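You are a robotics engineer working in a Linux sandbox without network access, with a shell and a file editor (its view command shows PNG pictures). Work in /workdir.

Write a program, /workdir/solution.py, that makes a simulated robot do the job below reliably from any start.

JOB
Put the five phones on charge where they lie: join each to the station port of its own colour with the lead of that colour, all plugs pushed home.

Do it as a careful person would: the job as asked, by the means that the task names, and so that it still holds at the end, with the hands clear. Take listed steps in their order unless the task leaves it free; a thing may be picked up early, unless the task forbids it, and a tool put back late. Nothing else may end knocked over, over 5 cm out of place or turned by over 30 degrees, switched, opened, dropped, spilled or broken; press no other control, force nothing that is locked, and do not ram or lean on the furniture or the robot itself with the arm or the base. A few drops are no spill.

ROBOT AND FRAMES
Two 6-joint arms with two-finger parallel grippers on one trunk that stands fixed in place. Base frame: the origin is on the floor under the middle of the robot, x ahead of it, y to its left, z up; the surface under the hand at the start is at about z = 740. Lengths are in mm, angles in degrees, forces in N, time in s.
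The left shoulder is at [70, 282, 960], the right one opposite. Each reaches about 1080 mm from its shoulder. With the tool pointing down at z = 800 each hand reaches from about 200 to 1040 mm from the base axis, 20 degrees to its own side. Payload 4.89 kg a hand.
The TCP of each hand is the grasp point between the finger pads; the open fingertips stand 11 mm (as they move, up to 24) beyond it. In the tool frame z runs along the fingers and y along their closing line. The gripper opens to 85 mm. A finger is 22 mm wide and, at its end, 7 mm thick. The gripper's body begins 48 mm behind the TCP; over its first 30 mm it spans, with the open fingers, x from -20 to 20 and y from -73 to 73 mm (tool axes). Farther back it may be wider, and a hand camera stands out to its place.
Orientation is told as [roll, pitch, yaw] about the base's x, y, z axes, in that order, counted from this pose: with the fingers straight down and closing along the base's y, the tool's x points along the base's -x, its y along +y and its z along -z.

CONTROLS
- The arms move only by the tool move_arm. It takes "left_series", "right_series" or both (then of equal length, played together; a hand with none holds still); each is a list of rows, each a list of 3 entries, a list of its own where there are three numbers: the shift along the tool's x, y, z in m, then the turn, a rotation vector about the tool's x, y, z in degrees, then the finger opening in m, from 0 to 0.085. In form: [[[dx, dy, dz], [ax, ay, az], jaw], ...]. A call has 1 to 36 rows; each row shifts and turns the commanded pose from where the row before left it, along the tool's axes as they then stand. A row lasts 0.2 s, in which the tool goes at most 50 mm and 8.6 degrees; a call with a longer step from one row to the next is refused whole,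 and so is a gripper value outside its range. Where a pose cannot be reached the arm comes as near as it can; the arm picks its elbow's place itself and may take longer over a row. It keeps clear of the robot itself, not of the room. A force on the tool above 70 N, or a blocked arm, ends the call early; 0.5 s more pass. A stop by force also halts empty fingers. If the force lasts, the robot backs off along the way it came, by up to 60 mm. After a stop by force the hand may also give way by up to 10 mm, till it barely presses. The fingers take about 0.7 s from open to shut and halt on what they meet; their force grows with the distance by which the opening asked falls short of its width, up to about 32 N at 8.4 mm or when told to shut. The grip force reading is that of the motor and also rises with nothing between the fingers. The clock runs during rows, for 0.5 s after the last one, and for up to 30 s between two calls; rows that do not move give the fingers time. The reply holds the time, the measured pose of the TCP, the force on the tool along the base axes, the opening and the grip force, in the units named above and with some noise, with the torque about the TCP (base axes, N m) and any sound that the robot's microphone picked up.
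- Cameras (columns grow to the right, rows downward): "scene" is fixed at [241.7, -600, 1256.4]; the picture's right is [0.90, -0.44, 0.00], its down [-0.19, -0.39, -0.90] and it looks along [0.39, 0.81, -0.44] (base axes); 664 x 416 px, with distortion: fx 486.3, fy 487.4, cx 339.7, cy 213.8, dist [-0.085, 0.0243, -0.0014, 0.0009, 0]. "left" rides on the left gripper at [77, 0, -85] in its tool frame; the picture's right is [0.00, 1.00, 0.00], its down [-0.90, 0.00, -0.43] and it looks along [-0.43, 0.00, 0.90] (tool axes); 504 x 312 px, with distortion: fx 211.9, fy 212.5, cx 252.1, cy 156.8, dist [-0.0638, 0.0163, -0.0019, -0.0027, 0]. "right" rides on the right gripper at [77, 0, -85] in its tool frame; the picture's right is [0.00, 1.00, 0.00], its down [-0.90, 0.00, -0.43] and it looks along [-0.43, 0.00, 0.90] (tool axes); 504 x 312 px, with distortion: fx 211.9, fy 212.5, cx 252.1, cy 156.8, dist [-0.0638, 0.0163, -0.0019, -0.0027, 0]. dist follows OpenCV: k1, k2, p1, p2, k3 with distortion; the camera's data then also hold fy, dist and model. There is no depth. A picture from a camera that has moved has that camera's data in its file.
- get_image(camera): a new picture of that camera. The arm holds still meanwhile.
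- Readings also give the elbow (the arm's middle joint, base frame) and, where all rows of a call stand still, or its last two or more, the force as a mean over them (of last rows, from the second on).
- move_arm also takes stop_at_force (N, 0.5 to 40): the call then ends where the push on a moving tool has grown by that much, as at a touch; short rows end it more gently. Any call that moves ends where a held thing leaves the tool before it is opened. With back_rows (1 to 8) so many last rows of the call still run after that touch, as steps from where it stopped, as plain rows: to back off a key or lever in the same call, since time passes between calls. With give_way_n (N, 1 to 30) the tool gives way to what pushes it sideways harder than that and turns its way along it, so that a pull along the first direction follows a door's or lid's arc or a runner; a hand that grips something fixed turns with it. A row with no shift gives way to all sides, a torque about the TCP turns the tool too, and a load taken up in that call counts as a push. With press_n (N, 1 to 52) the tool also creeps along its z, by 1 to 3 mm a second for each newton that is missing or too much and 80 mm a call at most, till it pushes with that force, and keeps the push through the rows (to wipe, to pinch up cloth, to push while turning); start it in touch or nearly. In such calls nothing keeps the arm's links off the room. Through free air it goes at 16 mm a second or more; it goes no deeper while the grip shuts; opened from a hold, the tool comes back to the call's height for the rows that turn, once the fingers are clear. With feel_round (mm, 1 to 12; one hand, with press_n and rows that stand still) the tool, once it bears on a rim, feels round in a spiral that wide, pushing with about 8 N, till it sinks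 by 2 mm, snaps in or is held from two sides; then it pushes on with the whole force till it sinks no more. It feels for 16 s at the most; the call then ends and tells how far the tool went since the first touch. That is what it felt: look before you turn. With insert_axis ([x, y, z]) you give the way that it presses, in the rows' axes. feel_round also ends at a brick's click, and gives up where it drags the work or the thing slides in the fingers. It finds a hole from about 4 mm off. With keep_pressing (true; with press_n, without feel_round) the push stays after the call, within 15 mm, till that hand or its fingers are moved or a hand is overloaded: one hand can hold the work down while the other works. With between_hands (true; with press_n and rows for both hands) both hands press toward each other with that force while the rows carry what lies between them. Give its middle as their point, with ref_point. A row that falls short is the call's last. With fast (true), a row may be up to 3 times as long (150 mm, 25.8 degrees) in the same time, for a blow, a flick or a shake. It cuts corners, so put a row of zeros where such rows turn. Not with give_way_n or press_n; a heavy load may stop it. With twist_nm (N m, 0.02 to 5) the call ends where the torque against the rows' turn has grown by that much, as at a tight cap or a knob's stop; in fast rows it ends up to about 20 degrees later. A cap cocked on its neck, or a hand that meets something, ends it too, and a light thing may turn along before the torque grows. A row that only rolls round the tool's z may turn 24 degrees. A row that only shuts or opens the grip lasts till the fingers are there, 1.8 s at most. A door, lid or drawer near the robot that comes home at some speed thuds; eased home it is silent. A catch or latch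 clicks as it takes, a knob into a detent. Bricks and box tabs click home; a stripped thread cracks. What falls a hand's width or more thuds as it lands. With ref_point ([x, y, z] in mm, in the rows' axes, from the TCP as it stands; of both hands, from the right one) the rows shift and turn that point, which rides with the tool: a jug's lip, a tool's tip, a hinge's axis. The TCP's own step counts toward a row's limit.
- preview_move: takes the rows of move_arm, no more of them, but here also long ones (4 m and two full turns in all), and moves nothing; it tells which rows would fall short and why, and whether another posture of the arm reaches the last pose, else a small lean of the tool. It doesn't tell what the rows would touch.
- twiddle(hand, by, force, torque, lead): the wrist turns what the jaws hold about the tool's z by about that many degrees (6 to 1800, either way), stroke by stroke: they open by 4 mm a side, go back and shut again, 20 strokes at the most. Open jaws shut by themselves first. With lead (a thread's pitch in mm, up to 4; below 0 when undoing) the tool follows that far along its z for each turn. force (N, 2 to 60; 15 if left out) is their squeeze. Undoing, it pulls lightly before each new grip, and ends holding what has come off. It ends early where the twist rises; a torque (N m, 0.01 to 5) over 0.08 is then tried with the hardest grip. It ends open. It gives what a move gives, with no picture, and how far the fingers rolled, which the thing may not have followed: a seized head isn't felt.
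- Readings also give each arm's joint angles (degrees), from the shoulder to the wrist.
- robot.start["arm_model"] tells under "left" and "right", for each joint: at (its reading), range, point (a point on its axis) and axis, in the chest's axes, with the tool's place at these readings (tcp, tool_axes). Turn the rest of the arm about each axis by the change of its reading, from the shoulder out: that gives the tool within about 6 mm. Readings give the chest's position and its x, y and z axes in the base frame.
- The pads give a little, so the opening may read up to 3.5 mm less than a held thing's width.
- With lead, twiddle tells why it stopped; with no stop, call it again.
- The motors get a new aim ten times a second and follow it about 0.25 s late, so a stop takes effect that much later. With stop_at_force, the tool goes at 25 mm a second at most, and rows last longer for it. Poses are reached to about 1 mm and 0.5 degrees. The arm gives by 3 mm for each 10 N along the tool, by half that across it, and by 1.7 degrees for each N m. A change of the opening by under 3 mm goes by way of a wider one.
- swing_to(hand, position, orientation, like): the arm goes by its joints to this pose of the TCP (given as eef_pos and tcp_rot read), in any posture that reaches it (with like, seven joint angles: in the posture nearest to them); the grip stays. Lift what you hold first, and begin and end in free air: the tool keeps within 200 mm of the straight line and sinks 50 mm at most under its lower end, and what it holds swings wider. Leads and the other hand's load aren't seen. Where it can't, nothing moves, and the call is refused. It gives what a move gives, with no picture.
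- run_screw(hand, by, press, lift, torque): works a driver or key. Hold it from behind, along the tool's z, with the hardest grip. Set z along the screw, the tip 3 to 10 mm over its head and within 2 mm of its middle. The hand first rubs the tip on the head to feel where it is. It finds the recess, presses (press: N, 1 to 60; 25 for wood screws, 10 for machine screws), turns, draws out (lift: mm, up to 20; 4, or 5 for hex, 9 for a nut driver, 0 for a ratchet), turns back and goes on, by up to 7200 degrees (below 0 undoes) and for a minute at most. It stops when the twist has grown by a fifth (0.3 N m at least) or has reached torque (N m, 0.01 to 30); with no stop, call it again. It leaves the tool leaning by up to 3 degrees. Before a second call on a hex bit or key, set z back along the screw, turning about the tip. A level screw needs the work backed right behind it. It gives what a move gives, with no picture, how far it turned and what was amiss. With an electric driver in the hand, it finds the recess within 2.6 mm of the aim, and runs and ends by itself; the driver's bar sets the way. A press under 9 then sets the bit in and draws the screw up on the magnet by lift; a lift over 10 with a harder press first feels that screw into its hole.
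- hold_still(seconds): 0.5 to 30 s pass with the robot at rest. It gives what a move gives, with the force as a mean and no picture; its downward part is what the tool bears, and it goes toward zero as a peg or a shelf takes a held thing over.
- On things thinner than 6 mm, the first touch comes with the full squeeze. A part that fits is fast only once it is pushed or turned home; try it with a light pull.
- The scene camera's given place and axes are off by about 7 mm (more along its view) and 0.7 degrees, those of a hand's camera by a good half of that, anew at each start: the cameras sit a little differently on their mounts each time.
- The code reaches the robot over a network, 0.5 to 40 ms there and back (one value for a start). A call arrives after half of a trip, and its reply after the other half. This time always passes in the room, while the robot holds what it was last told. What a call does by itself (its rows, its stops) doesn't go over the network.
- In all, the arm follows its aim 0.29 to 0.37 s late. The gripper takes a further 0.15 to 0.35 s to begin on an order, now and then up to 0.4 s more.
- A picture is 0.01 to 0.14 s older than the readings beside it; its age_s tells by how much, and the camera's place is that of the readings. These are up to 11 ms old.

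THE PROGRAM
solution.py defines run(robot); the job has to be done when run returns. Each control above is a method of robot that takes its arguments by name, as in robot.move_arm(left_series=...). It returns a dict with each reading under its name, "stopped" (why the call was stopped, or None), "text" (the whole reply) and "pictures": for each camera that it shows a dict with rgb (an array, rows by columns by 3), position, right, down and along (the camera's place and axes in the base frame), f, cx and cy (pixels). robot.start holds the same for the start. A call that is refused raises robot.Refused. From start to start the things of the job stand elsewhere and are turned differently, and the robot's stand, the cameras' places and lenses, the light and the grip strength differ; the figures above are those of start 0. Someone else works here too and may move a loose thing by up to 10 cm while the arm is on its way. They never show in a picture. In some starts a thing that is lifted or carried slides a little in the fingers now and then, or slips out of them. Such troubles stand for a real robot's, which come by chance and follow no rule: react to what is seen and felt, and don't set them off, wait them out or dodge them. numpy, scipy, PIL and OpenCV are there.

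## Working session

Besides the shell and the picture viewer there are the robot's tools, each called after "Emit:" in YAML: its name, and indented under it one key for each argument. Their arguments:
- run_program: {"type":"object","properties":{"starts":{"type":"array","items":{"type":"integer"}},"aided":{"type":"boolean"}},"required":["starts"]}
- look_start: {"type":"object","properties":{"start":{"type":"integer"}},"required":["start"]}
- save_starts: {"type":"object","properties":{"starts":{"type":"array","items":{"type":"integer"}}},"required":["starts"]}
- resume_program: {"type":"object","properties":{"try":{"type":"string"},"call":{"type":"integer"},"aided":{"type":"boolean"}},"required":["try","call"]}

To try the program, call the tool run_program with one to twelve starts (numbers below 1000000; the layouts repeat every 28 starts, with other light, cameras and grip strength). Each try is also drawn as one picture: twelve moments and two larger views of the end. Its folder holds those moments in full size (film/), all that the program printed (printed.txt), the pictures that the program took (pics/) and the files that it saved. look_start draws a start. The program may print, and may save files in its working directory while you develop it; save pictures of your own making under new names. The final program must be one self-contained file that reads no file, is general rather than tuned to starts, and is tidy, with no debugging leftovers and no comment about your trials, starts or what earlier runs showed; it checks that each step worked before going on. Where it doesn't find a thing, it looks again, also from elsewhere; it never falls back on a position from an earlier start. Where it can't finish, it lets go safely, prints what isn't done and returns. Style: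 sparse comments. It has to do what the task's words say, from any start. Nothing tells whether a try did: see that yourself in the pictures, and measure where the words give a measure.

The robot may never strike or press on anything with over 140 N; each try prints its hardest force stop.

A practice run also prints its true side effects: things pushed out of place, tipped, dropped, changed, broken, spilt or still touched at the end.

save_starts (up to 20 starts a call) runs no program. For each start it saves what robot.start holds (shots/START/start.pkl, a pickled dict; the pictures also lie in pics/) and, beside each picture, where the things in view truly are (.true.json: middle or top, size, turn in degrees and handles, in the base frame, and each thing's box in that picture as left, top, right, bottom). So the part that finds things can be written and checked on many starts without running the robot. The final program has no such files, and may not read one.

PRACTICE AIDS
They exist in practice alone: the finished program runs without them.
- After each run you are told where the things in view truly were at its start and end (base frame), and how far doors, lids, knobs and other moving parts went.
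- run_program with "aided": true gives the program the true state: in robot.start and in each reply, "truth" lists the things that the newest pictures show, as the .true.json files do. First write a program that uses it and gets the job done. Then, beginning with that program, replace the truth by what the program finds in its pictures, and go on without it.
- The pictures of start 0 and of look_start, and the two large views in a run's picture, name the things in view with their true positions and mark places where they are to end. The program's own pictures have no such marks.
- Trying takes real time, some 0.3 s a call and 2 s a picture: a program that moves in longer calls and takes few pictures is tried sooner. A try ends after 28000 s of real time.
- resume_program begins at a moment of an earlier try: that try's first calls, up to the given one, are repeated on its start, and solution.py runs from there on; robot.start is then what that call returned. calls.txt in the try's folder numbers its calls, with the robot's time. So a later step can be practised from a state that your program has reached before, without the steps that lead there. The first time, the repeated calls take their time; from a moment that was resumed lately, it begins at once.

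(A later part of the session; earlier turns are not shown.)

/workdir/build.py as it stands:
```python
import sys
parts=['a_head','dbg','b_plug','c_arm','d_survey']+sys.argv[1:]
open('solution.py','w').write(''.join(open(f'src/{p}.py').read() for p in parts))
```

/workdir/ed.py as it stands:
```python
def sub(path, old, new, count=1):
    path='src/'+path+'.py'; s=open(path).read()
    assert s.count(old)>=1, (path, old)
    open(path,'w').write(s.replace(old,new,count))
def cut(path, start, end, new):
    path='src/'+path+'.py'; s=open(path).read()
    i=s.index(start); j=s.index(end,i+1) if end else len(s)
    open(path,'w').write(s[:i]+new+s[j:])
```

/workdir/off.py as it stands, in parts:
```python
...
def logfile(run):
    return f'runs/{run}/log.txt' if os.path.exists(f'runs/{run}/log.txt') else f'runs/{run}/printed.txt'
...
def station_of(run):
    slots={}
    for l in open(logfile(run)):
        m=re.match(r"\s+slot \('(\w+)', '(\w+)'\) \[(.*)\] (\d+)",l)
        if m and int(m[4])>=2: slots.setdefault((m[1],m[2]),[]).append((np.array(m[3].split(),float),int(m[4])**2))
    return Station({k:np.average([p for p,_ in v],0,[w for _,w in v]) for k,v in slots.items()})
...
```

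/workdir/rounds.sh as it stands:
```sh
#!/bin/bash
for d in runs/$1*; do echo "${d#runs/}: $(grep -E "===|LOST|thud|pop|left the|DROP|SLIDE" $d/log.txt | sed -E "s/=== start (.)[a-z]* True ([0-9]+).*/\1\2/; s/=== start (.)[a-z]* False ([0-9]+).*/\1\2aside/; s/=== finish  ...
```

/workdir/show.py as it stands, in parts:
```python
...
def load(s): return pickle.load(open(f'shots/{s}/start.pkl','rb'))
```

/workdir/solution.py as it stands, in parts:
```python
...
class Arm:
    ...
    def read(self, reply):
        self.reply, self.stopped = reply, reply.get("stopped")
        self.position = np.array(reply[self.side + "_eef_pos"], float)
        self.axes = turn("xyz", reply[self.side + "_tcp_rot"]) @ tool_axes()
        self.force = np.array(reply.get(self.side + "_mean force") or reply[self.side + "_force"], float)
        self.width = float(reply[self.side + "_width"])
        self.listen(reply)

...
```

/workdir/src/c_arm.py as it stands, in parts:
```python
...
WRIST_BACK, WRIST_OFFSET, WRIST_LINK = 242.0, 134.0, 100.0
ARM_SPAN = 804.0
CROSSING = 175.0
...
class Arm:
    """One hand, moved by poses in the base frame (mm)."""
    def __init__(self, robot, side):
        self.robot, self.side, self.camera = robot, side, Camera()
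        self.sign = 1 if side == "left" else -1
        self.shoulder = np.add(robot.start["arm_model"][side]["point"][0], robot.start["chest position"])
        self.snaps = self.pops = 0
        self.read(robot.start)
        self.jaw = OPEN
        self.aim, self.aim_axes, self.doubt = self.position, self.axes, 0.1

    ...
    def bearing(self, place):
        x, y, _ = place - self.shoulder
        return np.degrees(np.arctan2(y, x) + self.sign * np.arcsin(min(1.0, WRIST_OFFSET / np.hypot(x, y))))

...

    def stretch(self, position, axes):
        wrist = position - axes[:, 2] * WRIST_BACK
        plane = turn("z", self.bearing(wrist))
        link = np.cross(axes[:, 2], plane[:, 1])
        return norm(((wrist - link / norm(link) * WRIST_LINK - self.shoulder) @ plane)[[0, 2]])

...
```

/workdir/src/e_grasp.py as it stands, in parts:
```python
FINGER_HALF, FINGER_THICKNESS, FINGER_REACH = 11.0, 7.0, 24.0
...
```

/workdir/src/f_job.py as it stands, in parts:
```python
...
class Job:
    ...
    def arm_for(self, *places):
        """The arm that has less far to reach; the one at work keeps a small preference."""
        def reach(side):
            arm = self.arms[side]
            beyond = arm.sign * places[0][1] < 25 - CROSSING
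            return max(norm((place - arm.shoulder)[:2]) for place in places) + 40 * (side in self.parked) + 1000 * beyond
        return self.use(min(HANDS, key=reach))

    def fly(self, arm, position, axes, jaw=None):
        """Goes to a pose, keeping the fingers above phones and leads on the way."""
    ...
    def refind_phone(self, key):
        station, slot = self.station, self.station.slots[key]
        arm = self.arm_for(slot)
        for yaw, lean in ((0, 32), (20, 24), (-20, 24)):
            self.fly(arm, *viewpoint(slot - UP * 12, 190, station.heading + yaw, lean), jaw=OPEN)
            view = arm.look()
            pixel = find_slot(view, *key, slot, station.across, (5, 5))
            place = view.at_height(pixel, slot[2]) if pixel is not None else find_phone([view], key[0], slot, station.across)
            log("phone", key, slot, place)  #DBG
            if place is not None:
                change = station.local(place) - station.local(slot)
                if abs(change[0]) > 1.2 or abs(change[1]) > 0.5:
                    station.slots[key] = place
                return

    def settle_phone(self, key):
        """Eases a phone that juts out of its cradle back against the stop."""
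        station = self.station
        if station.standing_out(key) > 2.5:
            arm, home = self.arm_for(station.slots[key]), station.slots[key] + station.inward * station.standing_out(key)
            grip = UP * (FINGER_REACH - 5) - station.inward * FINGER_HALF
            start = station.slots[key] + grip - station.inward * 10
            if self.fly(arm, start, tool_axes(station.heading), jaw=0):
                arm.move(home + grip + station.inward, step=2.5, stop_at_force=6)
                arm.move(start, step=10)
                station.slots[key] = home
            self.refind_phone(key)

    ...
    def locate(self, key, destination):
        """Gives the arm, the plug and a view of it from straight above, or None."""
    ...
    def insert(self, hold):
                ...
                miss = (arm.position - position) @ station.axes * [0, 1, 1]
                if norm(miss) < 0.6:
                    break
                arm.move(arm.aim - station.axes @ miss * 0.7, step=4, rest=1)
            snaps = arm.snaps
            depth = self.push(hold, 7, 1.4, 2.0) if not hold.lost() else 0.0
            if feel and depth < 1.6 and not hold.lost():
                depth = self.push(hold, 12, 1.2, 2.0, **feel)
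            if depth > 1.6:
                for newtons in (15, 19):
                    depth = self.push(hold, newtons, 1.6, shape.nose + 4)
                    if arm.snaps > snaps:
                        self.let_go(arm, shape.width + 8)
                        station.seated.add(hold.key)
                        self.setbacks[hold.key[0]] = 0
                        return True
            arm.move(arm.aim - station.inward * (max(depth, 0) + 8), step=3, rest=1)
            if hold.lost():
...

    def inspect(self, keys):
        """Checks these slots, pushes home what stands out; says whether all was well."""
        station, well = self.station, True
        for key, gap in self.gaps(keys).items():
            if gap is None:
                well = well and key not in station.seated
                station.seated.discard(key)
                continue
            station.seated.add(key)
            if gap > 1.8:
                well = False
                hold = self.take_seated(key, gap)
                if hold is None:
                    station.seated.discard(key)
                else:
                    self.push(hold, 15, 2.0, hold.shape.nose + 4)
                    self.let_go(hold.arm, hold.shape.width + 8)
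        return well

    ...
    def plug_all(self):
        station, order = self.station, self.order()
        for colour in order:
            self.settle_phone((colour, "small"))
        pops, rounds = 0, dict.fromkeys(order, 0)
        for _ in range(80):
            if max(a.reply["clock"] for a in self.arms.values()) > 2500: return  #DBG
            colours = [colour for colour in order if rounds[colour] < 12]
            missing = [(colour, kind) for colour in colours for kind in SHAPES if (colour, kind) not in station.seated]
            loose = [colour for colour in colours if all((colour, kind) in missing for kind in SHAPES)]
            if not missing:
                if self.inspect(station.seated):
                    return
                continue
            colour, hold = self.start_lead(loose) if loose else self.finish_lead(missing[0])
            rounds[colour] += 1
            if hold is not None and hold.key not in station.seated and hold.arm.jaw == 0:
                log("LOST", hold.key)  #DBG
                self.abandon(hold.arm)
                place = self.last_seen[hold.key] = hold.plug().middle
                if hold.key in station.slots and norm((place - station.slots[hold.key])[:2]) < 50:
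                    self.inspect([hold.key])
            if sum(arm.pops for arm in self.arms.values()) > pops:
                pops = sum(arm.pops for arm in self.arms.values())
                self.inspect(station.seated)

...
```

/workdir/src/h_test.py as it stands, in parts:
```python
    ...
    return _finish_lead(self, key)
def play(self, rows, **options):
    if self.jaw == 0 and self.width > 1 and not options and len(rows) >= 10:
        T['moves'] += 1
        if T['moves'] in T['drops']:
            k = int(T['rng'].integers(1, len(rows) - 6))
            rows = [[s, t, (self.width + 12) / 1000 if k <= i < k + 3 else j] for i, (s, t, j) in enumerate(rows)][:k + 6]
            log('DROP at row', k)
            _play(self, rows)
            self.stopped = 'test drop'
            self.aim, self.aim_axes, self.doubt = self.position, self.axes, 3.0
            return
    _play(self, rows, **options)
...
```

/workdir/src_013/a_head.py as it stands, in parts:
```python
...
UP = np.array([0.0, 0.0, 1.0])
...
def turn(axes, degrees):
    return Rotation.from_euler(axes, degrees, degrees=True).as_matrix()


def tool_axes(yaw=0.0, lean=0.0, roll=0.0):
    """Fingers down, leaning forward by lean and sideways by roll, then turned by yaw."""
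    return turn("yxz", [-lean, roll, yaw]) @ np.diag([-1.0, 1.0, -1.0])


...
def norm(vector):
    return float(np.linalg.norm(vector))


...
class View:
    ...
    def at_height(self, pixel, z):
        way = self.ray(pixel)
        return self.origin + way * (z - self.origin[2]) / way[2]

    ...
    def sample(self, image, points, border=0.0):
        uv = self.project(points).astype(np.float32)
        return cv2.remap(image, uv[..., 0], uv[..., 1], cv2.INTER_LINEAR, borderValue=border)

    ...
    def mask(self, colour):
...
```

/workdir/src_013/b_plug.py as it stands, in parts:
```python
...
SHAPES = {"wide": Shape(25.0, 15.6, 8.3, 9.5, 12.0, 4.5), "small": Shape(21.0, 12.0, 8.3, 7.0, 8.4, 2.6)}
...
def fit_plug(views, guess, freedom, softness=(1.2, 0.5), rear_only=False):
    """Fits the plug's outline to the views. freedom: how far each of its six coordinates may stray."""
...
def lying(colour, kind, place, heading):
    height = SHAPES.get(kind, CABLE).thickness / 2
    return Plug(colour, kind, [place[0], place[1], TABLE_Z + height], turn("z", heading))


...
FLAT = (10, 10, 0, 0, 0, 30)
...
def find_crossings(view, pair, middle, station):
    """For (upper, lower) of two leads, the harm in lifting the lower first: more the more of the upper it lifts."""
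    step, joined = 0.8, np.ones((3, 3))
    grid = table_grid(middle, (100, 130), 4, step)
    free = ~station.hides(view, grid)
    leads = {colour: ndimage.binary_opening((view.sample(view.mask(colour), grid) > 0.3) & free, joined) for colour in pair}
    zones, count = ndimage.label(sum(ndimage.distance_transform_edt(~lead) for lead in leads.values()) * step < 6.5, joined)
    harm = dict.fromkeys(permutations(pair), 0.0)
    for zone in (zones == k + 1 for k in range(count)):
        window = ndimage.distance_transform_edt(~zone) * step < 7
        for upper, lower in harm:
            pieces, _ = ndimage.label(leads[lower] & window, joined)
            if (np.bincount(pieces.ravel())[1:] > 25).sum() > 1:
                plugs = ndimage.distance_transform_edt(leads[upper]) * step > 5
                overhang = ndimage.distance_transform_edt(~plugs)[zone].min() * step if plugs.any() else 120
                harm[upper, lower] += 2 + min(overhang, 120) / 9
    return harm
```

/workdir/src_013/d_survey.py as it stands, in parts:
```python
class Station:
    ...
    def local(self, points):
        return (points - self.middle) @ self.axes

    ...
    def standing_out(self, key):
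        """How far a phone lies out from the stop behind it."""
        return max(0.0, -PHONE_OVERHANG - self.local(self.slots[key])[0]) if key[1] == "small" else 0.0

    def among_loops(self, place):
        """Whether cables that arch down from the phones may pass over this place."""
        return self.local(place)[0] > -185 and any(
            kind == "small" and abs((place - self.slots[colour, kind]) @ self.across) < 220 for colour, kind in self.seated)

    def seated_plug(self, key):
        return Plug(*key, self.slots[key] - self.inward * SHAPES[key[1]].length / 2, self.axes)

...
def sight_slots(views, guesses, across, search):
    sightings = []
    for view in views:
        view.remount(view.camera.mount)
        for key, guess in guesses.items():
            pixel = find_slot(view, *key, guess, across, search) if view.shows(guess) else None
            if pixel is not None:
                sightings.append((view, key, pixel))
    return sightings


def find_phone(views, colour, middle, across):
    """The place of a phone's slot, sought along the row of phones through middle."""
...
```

```bash
cd /workdir; ./rounds.sh 016; python3 ins.py 016; awk "/=== finish \('blue'/{p=1} p" runs/016_start24/log.txt | cut -c1-200 | head -50
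```

```text
016_start11: b0 [DROP] [thud] [LOST] g0aside r0 b1 [SLIDE] o0 y2 g0 y3 [DROP] [thud] [LOST] y4 Ys0 Rs0 Gs0 Os0 [SLIDE] Bs0 
016_start17: b0 y0aside g0aside r0aside o2 r0 r1 g0 [DROP] [thud] [LOST] g1 [DROP] [thud] [LOST] y0 [thud] y1 g2 g3 o3 Ys0 [SLIDE] Rs0 Gs0 [SLIDE] Gs1 Os0 [SLIDE] Bs0 
016_start24: b0 g0aside r0 [SLIDE] y0 [DROP] [thud] [LOST] y1 g0 o2 [DROP] [thud] [LOST] o3 Ys0 Rs0 [SLIDE] Gs0 Os0 Bs0 [SLIDE] 
016_start26: b0 o0aside r0aside y0 o0 g2 [DROP] [thud] [LOST] r0 [SLIDE] g3 g4 g5 g6 Ys0 [SLIDE] Rs0 [DROP] [LOST] Rs1 Gs0 Gs1 Gs2 Gs3 [pop] g4 Gs0 Os0 Bs0 [SLIDE] 
016_start3: o0 g0aside r0 [SLIDE] y0 g0 b2 [DROP] [LOST] b3 [DROP] [thud] [LOST] b4 Ys0 Rs0 Gs0 Os0 [SLIDE] Bs0 
016_start9: b0 [SLIDE] r0aside y0 [DROP] [thud] [LOST] y1 g0 g1 [DROP] [thud] [LOST] g2 o2 r0 o3 g3 Ys0 Rs0 Gs0 [SLIDE] Os0 Bs0 [SLIDE] 
wide l 21 first [ 2.68  0.05 -0.14] [0.91 0.3  0.31] last [9.07 0.02 0.28] [0.37 0.31 1.35] F [-14.     1.13   1.84] [0.63 0.76 1.18]
wide r 10 first [ 2.33  0.16 -0.2 ] [1.45 0.29 0.33] last [ 9.03  0.4  -0.96] [0.39 0.26 1.4 ] F [-13.89  -1.34   2.48] [0.33 1.01 0.99]
small l 20 first [ 2.34 -0.15 -0.16] [1.52 0.27 0.59] last [ 7.57 -0.47 -0.46] [1.6  0.33 0.75] F [-13.81   0.73   1.31] [1.45 0.76 1.24]
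small r 10 first [ 1.93  0.12 -0.35] [2.24 0.37 0.6 ] last [ 7.54 -0.12 -0.84] [2.26 0.46 1.37] F [-13.76  -1.     1.66] [1.6  1.19 1.22]
016_start11 ('blue', 'wide') r True 7[-0.  -0.4 -0. ] 7[ 0.1  0.2 -0.4] 7[-0.  -0.  -0.4] 12f[ 8.5  0.7 -4.4] 15[ 8.7  0.7 -4.5]
016_start17 ('yellow', 'small') l True 7[-0.3  0.3  0.1] 7[-0.3  0.3  0.1] 7[-0.3  0.4 -0. ] 7[-0.3  0.4 -0. ] 12f[ 4.5 -0.9  0.5] 15[ 5.1 -1.1  0.4]
016_start17 ('green', 'small') l False 7[ 0.4  0.5 -0.2] 7[ 0.5 -0.5  0. ] 12f[ 6.8  0.3 -5. ] 15[ 7.   0.1 -5.4] 19[ 7.1  0.  -5.7]
016_start17 ('green', 'small') l True 7[0.7 0.1 1.2] 7[0.9 0.1 1.2] 7[ 0.7 -0.4  0.8] 7[ 1.5 -0.3  0.7] 12f[4.6 0.2 0.4] 15[ 5.  -0.3  0.2]
016_start17 ('orange', 'small') r True 7[-1.2  0.6  0.5] 7[-1.3  1.5  0.8] 12f[ 4.1 -1.1 -3. ] 15[ 4.8 -0.6 -2.9]
016_start24 ('red', 'small') l True 7[-0.1  0.2  0.1] 7[ 0.8 -0.1  0.1] 7[ 1.1 -0.4  0.1] 7[ 1.1 -0.4  0.1] 12f[ 4.4 -1.   0.4] 15[ 5.3 -0.9  0.1]
016_start26 ('red', 'wide') l True 7[ 0.8 -0.5 -0.6] 7[ 0.9 -0.5 -0.7] 7[ 1.   0.3 -0.4] 7[ 1.   0.2 -0.5] 12f[ 9.5 -0.5  4. ] 15[ 9.6 -0.6  3.9]
016_start26 ('yellow', 'small') l True 7[ 0.8 -0.1  0.1] 7[ 1.2  0.1 -0.4] 7[ 1.3  0.  -1. ] 12f[ 6.9 -1.3 -2.7] 15[ 7.  -1.3 -2.7]
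016_start26 ('blue', 'small') r True 7[-0.4  0.2 -0.5] 7[0.1 0.2 0.2] 7[ 0.1  0.4 -0.6] 12f[ 4.  -1.1 -0.8] 15[ 4.4 -0.8 -0.8]
016_start3 ('red', 'wide') l True 7[-0.2  0.6  0.1] 7[-0.2  0.1 -0.6] 12f[6.5 0.6 5.1] 15[8.3 0.4 4.6]
016_start3 ('orange', 'small') r True 7[-1.3  0.1 -0.5] 7[-1.3  0.2 -0.4] 7[-1.   0.4  0.1] 12f[ 4.9 -0.  -3.4] 15[ 5.1 -0.  -3.4]
016_start3 ('blue', 'small') r True 7[ 4.   0.2 -0.7] 15[ 4.3  0.5 -1. ] 19[ 4.3  0.7 -1.1] 7[ 4.8 -0.3  1.6] 15[10.2 -0.4  1.5] 15[10.3 -0.4  1.4]
016_start9 ('blue', 'wide') r True 7[-0.9  0.1 -0.9] 7[-0.7  0.5  0.1] 12f[ 8.1  0.3 -2.7] 15[ 8.2  0.3 -2.7]
62
=== finish ('blue', 'small') 0 t 572
  r 12 rows  -> [ 499.8 -400.4 1024.5] [0.1, -0.7, 0.1] F[ 0.2  0.5 -0.8] w85.3 t575.0  
  l 11 rows  -> [708.2  84.4 866.8] [-0.1, -31.8, 0.0] F[-0.8 -0.7  0.6] w85.1 t577.9  
  shot 79 left 
phone ('blue', 'small') [759.63  82.37 809.  ] [759.96  82.28 809.  ]
  l 8 rows  -> [559.2   0.2 845.1] [0.1, 10.8, 0.0] F[ 0.1  0.2 -0.4] w85.1 t580.2  
  shot 80 left 
    spot <blue small [521.1  25.8 744.2] h121.4 p0.0 r0.0 m0.016> [0.077, 0.099, 0.016, 0.193]
grasp <blue small [521.1  25.8 744.2] h121.4 p0.0 r0.0 m0.016> (4, 3.5, 4.5, False, True) 0.0
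  l 21 rows  -> [524.4  20.2 800.6] [0.0, -4.0, 121.3] F[0.6 0.  1. ] w60.5 t586.0  
  shot 81 left 
close <blue small [520.9  25.5 746.2] h120.9 p-2.8 r-2.6 m0.017> over 1.4
  l 7 rows  -> [526.   20.8 784.4] [0.0, -4.0, 121.3] F[-0.1   0.14 -0.03] w21.1 t589.1  
  l 4 rows {'stop_at_force': 4} -> [524.4  22.9 764.7] [0.0, -4.0, 121.3] F[0.4 1.1 0.2] w21.1 t590.6  
  l 3 rows  -> [524.3  22.8 765. ] [0.0, -4.0, 121.3] F[0.09 0.12 0.72] w12.4 t592.5  
gripped 12.4 short -0.5
  shot 82 left 
in hand [ 0.26 -0.45  0.  ] 0.019227943698835688
  l 21 rows  -> [712.6  82.2 857. ] [-0.1, -3.9, -0.1] F[0.1 0.3 0.2] w13.0 t597.5  
SLIDE [3.69 0.   0.87] -6.9241696199818765
  l 2 rows  -> [722.3  81.9 830.2] [-0.1, 2.7, -0.1] F[-0.2  0.4  0.2] w13.0 t598.6  
before insert
  l 6 rows  -> [734.5  81.3 831.3] [-0.1, 2.7, -0.1] F[ 0.03 -0.05  0.09] w13.0 t600.6  
  l 2 rows  -> [735.2  82.2 830.4] [-0.1, 2.7, -0.1] F[-0.1  0.1 -0.4] w13.0 t601.7  
  l 7 rows {'press_n': 7} -> [742.4  82.2 831.2] [-0.1, 2.8, -0.1] F[-1.98  0.13  2.29] w13.0 t603.8  
    nose [ 6.18 -0.51  1.41]
  l 8 rows {'press_n': 15} -> [748.   81.9 831.3] [-0.1, 3.1, -0.1] F[-7.94  0.28  4.24] w13.0 t606.1  heard: snap
    nose [11.67 -0.81  1.39]
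  l 2 rows  -> [748.   82.  831.3] [-0.2, 3.1, -0.1] F[-0.25 -0.4   0.17] w19.5 t607.8  
  l 4 rows  -> [753.4  82.9 875.9] [-0.2, 3.0, -0.1] F[ 0.  -0.2  0.4] w19.5 t609.3  
  l 11 rows  -> [ 496.6  400.8 1028.6] [0.2, -0.3, -0.2] F[ 0.4 -0.4 -0.3] w85.1 t612.4  
  r 12 rows  -> [810.3 -72.4 905.5] [0.0, -10.5, 0.1] F[ 1.1  0.7 -0.4] w85.3 t615.5  
  shot 83 right 
    gap blue wide [-0.28  0.14  0.  ] 0.010
    gap orange small [0.47 0.53 0.  ] 0.014
  r 11 rows  -> [ 502.9 -398.8 1025.2] [0.3, -0.6, 0.2] F[ 0.3 -0.2  0.6] w85.3 t618.7  
  l 12 rows  -> [805.8  51.5 905.8] [-0.1, -10.2, 0.1] F[-0.2 -0.5  0.9] w85.1 t621.8  
  shot 84 left 
    gap orange wide [-0.26  0.26  0.  ] 0.012
    gap blue small [ 0.28 -2.35  0.  ] 0.043
  l 4 rows  -> [808.5 175.9 904.3] [0.2, -10.2, 0.0] F[0.2 0.  0.1] w85.1 t623.5  
  shot 85 left 
    gap green wide [-0.17 -0.18  0.  ] 0.015
    gap green small [ 0.87 -0.15  0.  ] 0.015
  l 4 rows  -> [808.6 300.  907. ] [0.2, -10.2, 0.0] F[-0.4  0.5 -0.4] w85.1 t625.2  
  shot 86 left 
    gap red wide [-0.49  0.    0.  ] 0.017
    gap yellow small [0.43 0.19 0.  ] 0.013
  l 4 rows  -> [808.3 424.4 905.8] [0.2, -10.2, 0.0] F[-0.7  0.1 -0.1] w85.1 t626.9  
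  shot 87 left 
```

View /workdir/runs/016_start17/film.png

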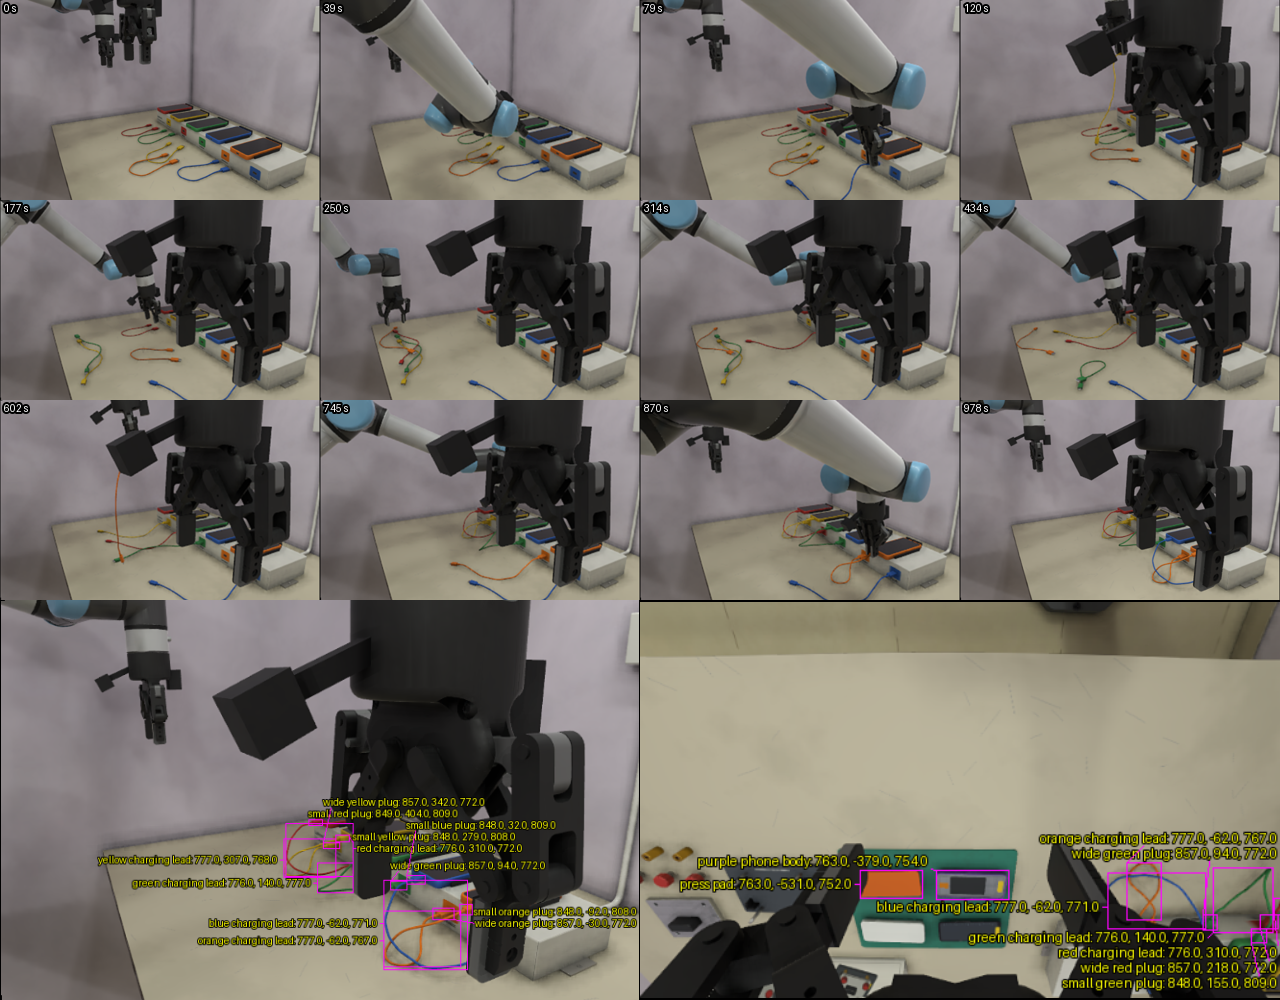

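```bash
cd /workdir; cat > final.py <<'E'
import ast,re,collections,sys
parts=['a_head','b_plug','c_arm','d_survey','e_grasp','f_job']
text=''.join(open(f'src/{p}.py').read() for p in parts)
text='\n'.join(l for l in text.split('\n') if '#DBG' not in l)
text=re.sub(r'\n{4,}','\n\n\n',text).rstrip()+'\n'
out=sys.argv[1] if len(sys.argv)>1 else 'solution.py'
open(out,'w').write(text)
tree=ast.parse(text)
use=collections.Counter(); defs=collections.Counter()
for n in ast.walk(tree):
    if isinstance(n,ast.Name): (use if isinstance(n.ctx,ast.Load) else defs)[n.id]+=1
    elif isinstance(n,ast.Attribute): (use if isinstance(n.ctx,ast.Load) else defs)[n.attr]+=1
    elif isinstance(n,(ast.FunctionDef,ast.ClassDef)): defs[n.name]+=1
    elif isinstance(n,ast.arg): defs[n.arg]+=1
    elif isinstance(n,ast.alias): defs[(n.asname or n.name)]+=1
print('unused',[d for d in defs if not use[d]])
import builtins
for f in ast.walk(tree):
    if isinstance(f,ast.FunctionDef):
        st={n.id for n in ast.walk(f) if isinstance(n,ast.Name) and isinstance(n.ctx,ast.Store)}|{a.arg for a in f.args.args}
        ld={n.id for n in ast.walk(f) if isinstance(n,ast.Name) and isinstance(n.ctx,ast.Load)}
        if st-ld-{'_','self'}: print('unused in',f.name,st-ld-{'_','self'})
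names={n.id for n in ast.walk(tree) if isinstance(n,ast.Name) and isinstance(n.ctx,ast.Load)}
print('undefined',[n for n in names if not defs[n] and not hasattr(builtins,n) and n!='trouble'])
print(len(text.split('\n')),'lines; long:',[(i+1,len(l)) for i,l in enumerate(text.split('\n')) if len(l)>120])
E
python3 final.py v/final_try.py
```

```text
unused ['run', '__init__', '_']
undefined []
1363 lines; long: [(375, 123), (424, 124), (425, 124), (456, 132), (621, 124), (910, 121), (968, 125), (979, 121)]
```

```bash
cd /workdir; awk 'length>120{print FNR": "$0}' v/final_try.py
```

```text
375:         fits = [fit_plug([view], lying(colour, kind, place, heading + back), FLAT) for kind in SHAPES for back in (0, 180)]
424:     leads = {colour: ndimage.binary_opening((view.sample(view.mask(colour), grid) > 0.3) & free, joined) for colour in pair}
425:     zones, count = ndimage.label(sum(ndimage.distance_transform_edt(~lead) for lead in leads.values()) * step < 6.5, joined)
456:         side = np.interp(rise, [0, 6, 9, 34, 40, 87, 100], [half + 7, half + 7, half + 11, half + 11, half + 20, 61 + half / 4, 55])
621:             kind == "small" and abs((place - self.slots[colour, kind]) @ self.across) < 220 for colour, kind in self.seated)
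910:             return max(norm((place - arm.shoulder)[:2]) for place in places) + 40 * (side in self.parked) + 1000 * beyond
968:             place = view.at_height(pixel, slot[2]) if pixel is not None else find_phone([view], key[0], slot, station.across)
979:             arm, home = self.arm_for(station.slots[key]), station.slots[key] + station.inward * station.standing_out(key)
```

```bash
cd /workdir; python3 - <<'E'
from ed import *
sub('b_plug','''        fits = [fit_plug([view], lying(colour, kind, place, heading + back), FLAT) for kind in SHAPES for back in (0, 180)]
''','''        guesses = [lying(colour, kind, place, heading + back) for kind in SHAPES for back in (0, 180)]
        fits = [fit_plug([view], guess, FLAT) for guess in guesses]
''')
cut('b_plug','    leads = {colour: ndimage.binary_opening','    harm = dict.fromkeys','''    leads = {colour: ndimage.binary_opening((view.sample(view.mask(colour), grid) > 0.3) & free, joined)
             for colour in pair}
    apart = sum(ndimage.distance_transform_edt(~lead) for lead in leads.values()) * step
    zones, count = ndimage.label(apart < 6.5, joined)
''')
sub('c_arm','''        side = np.interp(rise, [0, 6, 9, 34, 40, 87, 100], [half + 7, half + 7, half + 11, half + 11, half + 20, 61 + half / 4, 55])
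''','''        side = np.interp(rise, [6, 9, 34, 40, 87, 100], [half + 7, half + 11, half + 11, half + 20, 61 + half / 4, 55])
''')
cut('d_survey','        return self.local(place)[0] > -185 and any(','    def seated_plug','''        sideways = [abs((place - self.slots[key]) @ self.across) for key in self.seated if key[1] == "small"]
        return self.local(place)[0] > -185 and min(sideways, default=np.inf) < 220

''')
sub('f_job','''            return max(norm((place - arm.shoulder)[:2]) for place in places) + 40 * (side in self.parked) + 1000 * beyond
''','''            farthest = max(norm((place - arm.shoulder)[:2]) for place in places)
            return farthest + 40 * (side in self.parked) + 1000 * beyond
''')
sub('f_job','''            place = view.at_height(pixel, slot[2]) if pixel is not None else find_phone([view], key[0], slot, station.across)
''','''            if pixel is not None:
                place = view.at_height(pixel, slot[2])
            else:
                place = find_phone([view], key[0], slot, station.across)
''')
cut('f_job','''        station = self.station
        if station.standing_out(key) > 2.5:''','''            if self.fly(arm, start''','''        station, slot = self.station, self.station.slots[key]
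        if station.standing_out(key) > 2.5:
            arm, home = self.arm_for(slot), slot + station.inward * station.standing_out(key)
            grip = UP * (FINGER_REACH - 5) - station.inward * FINGER_HALF
            start = slot + grip - station.inward * 10
''')
sub('f_job','''            if depth > 1.6:
''','''            if depth > 1.6 or arm.snaps > snaps:
''')
sub('f_job','def inspect(self, keys):','def inspect(self, keys, popped=False):')
sub('f_job','''                well = well and key not in station.seated
                station.seated.discard(key)
                continue
''','''                # A plug that has snapped in counts as out only after a pop, or if it is seen lying elsewhere.
                if key in station.seated and (popped or self.locate(key, station.slots[key])):
                    station.seated.discard(key)
                    well = False
                continue
''')
sub('f_job','''                pops = sum(arm.pops for arm in self.arms.values())
                self.inspect(station.seated)''','''                pops = sum(arm.pops for arm in self.arms.values())
                self.inspect(station.seated, popped=True)''')
E
python3 final.py v/final_try.py; python3 build.py e_grasp f_job; python3 -c "import solution; print('ok')"; grep -h " gap " runs/01[346]*/log.txt | python3 -c "
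import sys,re,numpy as np
R={}
for l in sys.stdin:
    m=re.search(r'gap (\w+) (\w+) \[(.*)\] (\S+)',l); R.setdefault(m[2],[]).append([*map(float,m[3].split()),float(m[4])])
for k,v in R.items():
    v=np.array(v); print(k,len(v),np.percentile(v,[0,2,50,98,100],axis=0).round(2))
"
```

```text
unused ['run', '__init__', '_']
undefined []
1372 lines; long: []
ok
wide 130 [[-1.08 -0.73  0.    0.01]
 [-0.78 -0.59  0.    0.01]
 [-0.27 -0.03  0.    0.01]
 [ 0.15  0.71  0.    0.02]
 [ 0.3   0.97  0.    0.02]]
small 113 [[-2.39 -2.35  0.    0.01]
 [-0.54 -0.94  0.    0.01]
 [ 0.54 -0.08  0.    0.01]
 [ 2.15  0.78  0.    0.02]
 [ 2.52  1.    0.    0.04]]
```

```bash
cd /workdir; grep -n -A16 "gap .* small \[-2.39" runs/01[346]*/log.txt | cut -c1-200
```

```text
runs/016_start17/log.txt:701:    gap green small [-2.39  0.15  0.  ] 0.019
runs/016_start17/log.txt-702-  l 4 rows  -> [907.4 248.3 906.3] [0.1, -10.2, 0.0] F[-0.4 -0.3 -0.3] w84.8 t939.7  hardest press of base, trunk or arm so far: 70 N | stops so far: 7
runs/016_start17/log.txt-703-  shot 106 left 
runs/016_start17/log.txt-704-    gap red wide [-0.14 -0.18  0.  ] 0.011
runs/016_start17/log.txt-705-    gap yellow small [ 0.65 -0.7   0.  ] 0.017
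runs/016_start17/log.txt-706-  l 4 rows  -> [908.7 371.2 903.4] [0.2, -10.2, 0.0] F[0.9 0.3 0.5] w84.8 t941.5  hardest press of base, trunk or arm so far: 70 N | stops so far: 7
runs/016_start17/log.txt-707-  shot 107 left 
runs/016_start17/log.txt-708-    gap yellow wide [-0.3  -0.29  0.  ] 0.011
runs/016_start17/log.txt-709-    gap red small [0.42 0.07 0.  ] 0.015
runs/016_start17/log.txt-710-  l 7 rows  -> [837.5 152.8 888.4] [0.1, -4.2, 0.1] F[ 0.7 -0.1 -0.8] w18.7 t944.0  hardest press of base, trunk or arm so far: 70 N | stops so far: 7
runs/016_start17/log.txt-711-  l 9 rows  -> [839.6 155.7 848.7] [0.0, -4.2, 0.1] F[-0.4  -0.05  0.02] w18.7 t946.5  hardest press of base, trunk or arm so far: 70 N | stops so far: 7
runs/016_start17/log.txt-712-  l 4 rows {'stop_at_force': 4} -> [842.  156.1 829. ] [0.0, -4.2, 0.1] F[-1.   0.  -0.4] w18.7 t947.9  hardest press of base, trunk or arm so far: 70 N | stops so far: 7
runs/016_start17/log.txt-713-  l 3 rows  -> [841.7 156.  828.9] [0.0, -4.2, 0.1] F[-0.54 -0.12  0.04] w13.1 t949.6  hardest press of base, trunk or arm so far: 70 N | stops so far: 7
runs/016_start17/log.txt-714-gripped 13.1 short -0.3
runs/016_start17/log.txt-715-  l 10 rows {'press_n': 15} -> [843.1 155.5 829.3] [0.2, -3.4, 0.1] F[-13.22   1.39   1.28] w12.3 t952.3  hardest press of base, trunk or arm so far: 70 N | stops so far: 
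runs/016_start17/log.txt-716-    nose [ 5.73 -0.43  0.06]
runs/016_start17/log.txt-717-  l 2 rows  -> [843.1 155.5 829.4] [0.2, -3.4, 0.1] F[-0.14 -0.06 -0.25] w19.5 t954.2  hardest press of base, trunk or arm so far: 70 N | stops so far: 7
```

```bash
cd /workdir; grep -c "hardest press" runs/*/log.txt runs/*/printed.txt 2>/dev/null | grep -v ":0"; n=$(grep -n -m1 "hardest press" runs/016_start17/log.txt | cut -d: -f1); sed -n "$((n-14)),$((n+22))p" runs/016_start17/log.txt | cut -c1-260; grep -n -oE "hardest press.*" runs/016_start17/log.txt | awk -F: '{k=$3 $4} k!=p{print; p=k}' | cut -c1-120 | head -20
```

```text
runs/016_start17/log.txt:282
  l 5 rows  -> [801.9 156.8 847.6] [0.0, 10.9, 0.2] F[-0.8  0.3 -1.1] w85.1 t211.4  
  shot 36 left 
    cable {'cable': <orange cable [741.8 156.  742. ] h-30.0 p-0.0 r0.0 m0.000>} 4.992995093128067
grasp <orange cable [741.8 156.  742. ] h-30.0 p-0.0 r0.0 m0.000> (0, 2, 4.5, False, False) 0.0
  l 9 rows  -> [741.6 154.9 800.1] [0.0, 0.0, -30.2] F[-0.6 -0.5  0.5] w60.3 t216.7  
  l 7 rows  -> [743.2 157.5 783.2] [0.0, 0.0, -30.2] F[ 0.63  0.08 -0.28] w12.9 t219.4  
  l 4 rows {'stop_at_force': 4} -> [741.4 157.7 764.4] [0.0, 0.0, -30.2] F[ 0.  -0.3  0.2] w12.9 t221.2 stopped in row 4 (left hand): the force on the tool changed by as much as w 
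  l 1 rows  -> [741.4 157.7 764.4] [0.0, 0.0, -30.2] F[ 0.3 -0.1 -0.4] w12.9 t222.1  
  l 3 rows  -> [740.9 156.7 764.1] [0.0, 0.0, -30.2] F[0.27 0.01 0.14] w5.6 t223.8  
gripped 5.6 short -0.7
  l 15 rows  -> [ 739.7   71.3 1108.1] [0.0, 0.0, -30.2] F[-0.6 -0.4  0. ] w5.6 t227.5  
  l 26 rows  -> [ 484.5  301.3 1108.4] [-0.2, 0.0, 90.1] F[ 0.4  0.8 -0.3] w5.6 t233.4  
  l 17 rows  -> [481.2 495.1 838.9] [-0.2, 0.0, 90.1] F[ 0.7 -0.3 -0.7] w5.6 t237.5  
  l 5 rows  -> [484.4 537.2 794.2] [-0.1, 0.2, 90.0] F[0.4 0.4 0.6] w5.6 t239.1 stopped in row 5 (left hand): the arm was blocked (forearm on something out the left forearm leant on something, up to 21 N | stops so far: 1
  l 7 rows {'stop_at_force': 3} -> [484.5 528.  784.4] [-0.1, 0.1, 90.1] F[ 0.7 -0.2 -0.2] w5.6 t241.4 stopped in row 5 (left hand): the arm was blocked (forearm on something out the left forearm leant on something, up to 67 N | hardest press of base, trunk or
  l 2 rows  -> [484.4 527.8 784.5] [-0.1, 0.2, 90.0] F[-0.17  0.05  0.08] w14.0 t243.1  hardest press of base, trunk or arm so far: 65 N | stops so far: 2
  l 3 rows  -> [484.4 527.7 829.8] [-0.1, 0.1, 90.1] F[-0.6 -0.2 -0.1] w14.0 t244.3  hardest press of base, trunk or arm so far: 65 N | stops so far: 2
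blockers {'yellow': set(), 'red': set(), 'green': set(), 'orange': set()} harm {} cost 0
=== start red True 0 t 244
  l 16 rows  -> [512.1 510.3 865.9] [0.0, 5.0, 48.3] F[ 0.   0.8 -0.5] w85.2 t246.6 stopped in row 9 (left hand): the arm was blocked; the commanded pose is no the left forearm leant on something, up to 44 N | hardest press of base, trunk or arm so far: 65 N |
  shot 37 left 
    spot <red wide [489.1 490.4 744.2] h98.8 p0.0 r0.0 m0.011> [0.011, 0.085, 0.059, 0.127]
grasp <red wide [489.1 490.4 744.2] h98.8 p0.0 r0.0 m0.011> (0, 16, 2.5, False, False) 0.0
  l 10 rows  -> [491.  477.1 801.3] [0.2, 0.4, 98.6] F[-0.2  0.  -0.1] w59.9 t250.3  the left forearm leant on something, up to 18 N | hardest press of base, trunk or arm so far: 65 N | stops so far: 3
  shot 38 left 
close <red wide [488.8 490.1 745.6] h98.2 p-3.8 r-1.8 m0.012> over 0.5
  l 7 rows  -> [491.7 475.5 785.2] [-0.1, 0.0, 98.6] F[ 0.12 -0.14  0.13] w20.1 t252.8  hardest press of base, trunk or arm so far: 65 N | stops so far: 3
  l 4 rows {'stop_at_force': 4} -> [489.6 476.9 764.9] [0.0, 0.0, 98.6] F[-0.9 -0.1 -0.7] w20.1 t254.3  hardest press of base, trunk or arm so far: 65 N | stops so far: 3
  l 3 rows  -> [489.6 476.9 765. ] [-0.1, 0.0, 98.6] F[0.28 0.   0.16] w16.5 t256.0  hardest press of base, trunk or arm so far: 65 N | stops so far: 3
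gripped 16.5 short 0.2
  l 19 rows  -> [ 514.2  180.3 1104.5] [0.0, 0.0, 98.6] F[ 1.  -0.9 -0.1] w16.5 t260.4  hardest press of base, trunk or arm so far: 65 N | stops so far: 3
  l 26 rows  -> [ 604.2  304.1 1105.3] [-0.1, 0.0, -20.2] F[-0.9  0.5  0.1] w16.5 t266.4  hardest press of base, trunk or arm so far: 65 N | stops so far: 3
  l 17 rows  -> [786.8 237.9 835.1] [-0.1, 0.0, -20.2] F[0.4 0.1 0.1] w16.5 t270.5  hardest press of base, trunk or arm so far: 65 N | stops so far: 3
  l 4 rows  -> [781.7 217.3 776.4] [0.0, -0.3, -0.2] F[ 0.3  0.6 -0.4] w16.5 t272.0  hardest press of base, trunk or arm so far: 65 N | stops so far: 3
  l 3 rows {'stop_at_force': 3} -> [781.6 217.5 765.1] [0.0, -0.3, -0.2] F[ 0.9 -0.1  0.6] w16.5 t273.5 stopped in row 3 (left hand): the force on the tool changed by as much as w hardest press of base, trunk or arm so far: 65 N | stops so far: 3
  l 2 rows  -> [781.7 217.4 765.1] [0.3, 0.2, -0.2] F[-0.11  0.02  0.06] w25.9 t275.0  hardest press of base, trunk or arm so far: 65 N | stops so far: 3
  l 4 rows  -> [782.1 218.4 810.8] [0.3, 0.2, -0.2] F[ 0.4 -0.4  0.2] w25.9 t276.5  hardest press of base, trunk or arm so far: 65 N | stops so far: 3
192:hardest press of base, trunk or arm so far: 65 N | stops so far: 2
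197:hardest press of base, trunk or arm so far: 65 N | stops so far: 3
370:hardest press of base, trunk or arm so far: 65 N | stops so far: 4
371:hardest press of base, trunk or arm so far: 65 N | stops so far: 5
372:hardest press of base, trunk or arm so far: 70 N | stops so far: 6
400:hardest press of base, trunk or arm so far: 70 N | stops so far: 7
```

```bash
cd /workdir; sed -n '701,740p' runs/016_start17/log.txt | grep -E "gap|heard" | cut -c1-100; tail -5 runs/016_start17/calls.txt; ls runs/016_start17
```

```text
    gap green small [-2.39  0.15  0.  ] 0.019
    gap red wide [-0.14 -0.18  0.  ] 0.011
    gap yellow small [ 0.65 -0.7   0.  ] 0.017
    gap yellow wide [-0.3  -0.29  0.  ] 0.011
    gap red small [0.42 0.07 0.  ] 0.015
    gap blue wide [ 0.08 -0.12  0.  ] 0.011
    gap orange small [ 0.19 -0.08  0.  ] 0.012
    gap orange wide [-0.82 -0.18  0.  ] 0.012
    gap blue small [0.34 0.61 0.  ] 0.012
    gap green wide [-0.57 -0.25  0.  ] 0.012
    gap green small [-1.31  0.38  0.  ] 0.014
    gap red wide [-0.34  0.08  0.  ] 0.012
    gap yellow small [ 0.31 -0.49  0.  ] 0.012
    gap yellow wide [-0.14 -0.13  0.  ] 0.012
    gap red small [0.55 0.18 0.  ] 0.014
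483 972.8 s move_arm
484 972.9 s get_image
485 974.8 s move_arm
486 974.9 s get_image
487 978.0 s move_arm
calls.txt
film
film.png
log.txt
pics
printed.txt
shots.pkl
solution.py
```

```bash
cd /workdir; ls shots | head -3; python3 - <<'E'
import pickle,glob,numpy as np
np.set_printoptions(precision=1,suppress=True,linewidth=160)
s=pickle.load(open('shots/17/start.pkl' if glob.glob('shots/17') else sorted(glob.glob('shots/*/start.pkl'))[0],'rb'))
for side in('left','right'):
    m=s['arm_model'][side]
    for k,v in m.items(): print(side,k,np.array(v).round(2).tolist())
    print(s[side+'_eef_pos'],s[side+'_elbow'],s[side+'_joint angles'])
print(s['chest position'])
E
grep -nE "leant|blocked" runs/016_start17/log.txt | cut -c1-110
```

```text
0
1
10
left at [-14.66, 9.93, 0.0, 95.25, 105.19, 89.98, -14.66]
left range [[-170.0, 170.0], [-95.0, 112.0], [0.0, 0.0], [2.0, 164.0], [-66.0, 273.0], [-170.0, 170.0], [-175.0, 175.0]]
left point [[60.0, 420.0, 0.0], [94.9, 286.5, 0.0], [94.9, 286.5, 0.0], [132.7, 431.8, 418.6], [498.7, 527.5, 316.0], [530.8, 404.7, 316.0], [627.6, 430.0, 216.0]]
left axis [[0.0, 0.0, -1.0], [-0.25, 0.97, 0.0], [0.0, 0.0, 0.0], [-0.25, 0.97, 0.0], [0.25, -0.97, 0.0], [0.97, 0.25, 0.0], [-0.0, 0.0, 1.0]]
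191:  l 5 rows  -> [484.4 537.2 794.2] [-0.1, 0.2, 90.0] F[0.4 0.4 0.6] w5.6 t239.1 stopped in row 5 (left han
192:  l 7 rows {'stop_at_force': 3} -> [484.5 528.  784.4] [-0.1, 0.1, 90.1] F[ 0.7 -0.2 -0.2] w5.6 t241.4 sto
197:  l 16 rows  -> [512.1 510.3 865.9] [0.0, 5.0, 48.3] F[ 0.   0.8 -0.5] w85.2 t246.6 stopped in row 9 (left
201:  l 10 rows  -> [491.  477.1 801.3] [0.2, 0.4, 98.6] F[-0.2  0.  -0.1] w59.9 t250.3  the left forearm lean
370:  l 17 rows  -> [484.4 526.4 865.9] [-0.1, -0.1, 90.3] F[-0.6  0.2 -0.4] w2.7 t512.8 stopped in row 17 (le
371:  l 7 rows  -> [484.4 537.  854.8] [-0.1, -0.1, 90.3] F[ 1.1  0.4 -0.4] w2.7 t513.9 stopped in row 3 (left
372:  l 24 rows {'stop_at_force': 3} -> [486.  528.7 850.7] [-0.5, -0.4, 89.9] F[ 0.6  0.9 -0.5] w2.7 t516.0 s
400:  l 8 rows  -> [564.4 499.6 878.1] [-0.2, 10.9, -0.4] F[-0.3  1.   0.3] w85.2 t546.3 stopped in row 7 (lefTraceback (most recent call last):
  File "<stdin>", line 6, in <module>
numpy._core._exceptions._UFuncOutputCastingError: Cannot cast ufunc 'multiply' output from dtype('float64') to dtype('bool') with casting rule 'same_kind'
```

```bash
cd /workdir; ls runs/016_start17/film; python3 - <<'E'
import json,glob
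for f in sorted(glob.glob('shots/17/*.true.json')+glob.glob('pics/*17*.true.json'))[:1]:
    d=json.load(open(f)); print(f,[t.get('name') for t in (d if isinstance(d,list) else d.get('things',[]))])
E
```

```text
00_0s.png
01_39s.png
02_79s.png
03_120s.png
04_177s.png
05_250s.png
06_314s.png
07_434s.png
08_602s.png
09_745s.png
10_870s.png
11_978s.png
```

```bash
cd /workdir; python3 - <<'E'
from ed import *
cut('c_arm','    def stretch(self','    def play(self','''    def forearm_end(self, position, axes):
        wrist = position - axes[:, 2] * WRIST_BACK
        side = turn("z", self.bearing(wrist))[:, 1]
        link = np.cross(axes[:, 2], side)
        end = wrist - link / norm(link) * WRIST_LINK
        return end - side * ((end - self.shoulder) @ side)

    def within_reach(self, position, axes):
        """The nearest place that the arm reaches while it keeps clear of the wall and of the other, parked arm."""
        position = np.array(position, float)
        position[1] = self.sign * max(self.sign * position[1], -CROSSING)
        for _ in range(4):
            position[1] -= max(0.0, self.forearm_end(position, axes)[1] + FOREARM_ROOM - self.wall)
            way = (self.shoulder - position) * [1, 1, 0]
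            position += way / norm(way) * max(0.0, norm(self.forearm_end(position, axes) - self.shoulder) - ARM_SPAN)
        return position

    def reaches(self, position, axes):
        return norm(self.within_reach(position, axes) - position) < 0.5

''')
sub('c_arm','ARM_SPAN = 804.0','ARM_SPAN, FOREARM_ROOM = 804.0, 67.0')
sub('c_arm','        self.snaps = self.pops = 0\n','        self.snaps = self.pops = 0\n        self.wall = np.inf\n')
E
python3 build.py e_grasp f_job; cat > wall.py <<'E'
from off import *
import sys
class R: start=pickle.load(open('shots/0/start.pkl','rb'))
arm=Arm(R,'left')
for d in sorted(glob.glob(f'runs/{sys.argv[1]}*')):
    run=d[5:]; st=station_of(run); red=st.slots['red','small'][1]
    best={}; ph='survey'; prev=None
    for l in open(logfile(run)):
        if l.startswith('==='): ph='wide' if 'start' in l else 'small'; 
        if l.startswith('==='): what=' '.join(l.split()[1:4])
        m=re.match(r"  l \d+ rows .*-> \[(.*?)\] \[(.*?)\]",l)
        if m:
            p=np.array(m[1].split(),float); ax=turn('xyz',eval(m[2]))@tool_axes()
            y=arm.forearm_end(p,ax)[1]-red
            if y>best.get(ph,(0,))[0]: best[ph]=(round(y),p.round().tolist(),np.round(eval(m[2])).tolist())
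    print(run,round(red),*[f"{k} {v}" for k,v in best.items()])
E
python3 wall.py 01[36] | sed 's/\.0//g; s/, /,/g'
```

```text
013_start11 354 survey (150,[500,400,1031],[0,-0,-0]) wide (152,[500,401,1030],[-0,-0,0]) small (155,[660,392,845],[-0,11,0])
013_start14 353 survey (151,[500,400,1031],[-0,-0,0]) wide (168,[702,391,1107],[-0,-10,-27]) small (154,[562,411,766],[0,-4,130])
013_start15 404 survey (100,[664,290,871],[-34,-26,16]) wide (130,[599,424,1107],[0,-10,-17]) small (135,[510,442,845],[-0,11,-0])
013_start16 404 survey (104,[716,290,871],[-34,-26,16]) wide (125,[508,428,1107],[0,-10,-20]) small (139,[562,441,847],[-0,11,-0])
013_start17 404 survey (106,[803,288,869],[-34,-26,16]) wide (135,[607,427,1104],[0,-10,-20]) small (145,[659,443,847],[0,11,0])
013_start18 404 survey (106,[811,288,870],[-34,-26,16]) wide (157,[749,462,1106],[-0,-10,5]) small (144,[660,441,845],[-0,11,0])
013_start19 354 survey (162,[752,297,871],[-34,-26,16]) wide (150,[500,400,1028],[-0,0,0]) small (153,[611,391,847],[-0,11,0])
013_start2 404 survey (109,[768,293,870],[-34,-26,16]) wide (135,[700,414,1107],[0,-10,-26]) small (143,[611,442,845],[0,11,0])
013_start20 354 survey (150,[498,401,1030],[-0,0,-0]) wide (149,[500,399,1032],[-0,-0,-0]) small (152,[558,410,765],[0,-4,129])
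013_start21 354 survey (148,[499,399,1031],[-0,-0,0]) wide (167,[753,404,1108],[0,-10,-6]) small (153,[603,408,765],[-0,-4,132])
013_start22 454 survey (85,[761,327,868],[-34,-26,16]) wide (117,[556,479,1105],[-0,-10,-20]) small (130,[610,492,844],[0,11,0])
013_start23 454 survey (82,[752,324,871],[-34,-26,16]) wide (117,[558,479,1106],[-0,-10,-20]) small (130,[610,491,847],[0,11,0])
016_start11 354 survey (151,[499,400,1030],[-0,-0,-0]) wide (151,[498,400,1029],[-1,-0,0]) small (167,[602,408,786],[-0,2,132])
016_start17 404 survey (105,[803,288,869],[-34,-26,16]) wide (191,[484,537,794],[-0,0,90]) small (143,[660,442,844],[0,10,-0])
016_start24 454 survey (104,[701,358,869],[-34,-26,16]) wide (108,[508,479,1106],[-0,-10,-20]) small (128,[559,494,846],[-0,10,0])
016_start26 354 survey (149,[500,399,1029],[-0,-0,-0]) wide (151,[498,401,1030],[-0,-0,-0]) small (151,[609,391,848],[0,10,0])
016_start3 354 survey (149,[498,401,1030],[0,-0,0]) wide (150,[500,401,1032],[-0,-0,0]) small (152,[610,392,846],[-0,11,0])
016_start9 354 survey (149,[500,399,1032],[-0,-0,-0]) wide (160,[532,379,792],[-0,8,72]) small (152,[560,392,844],[-0,11,0])
```

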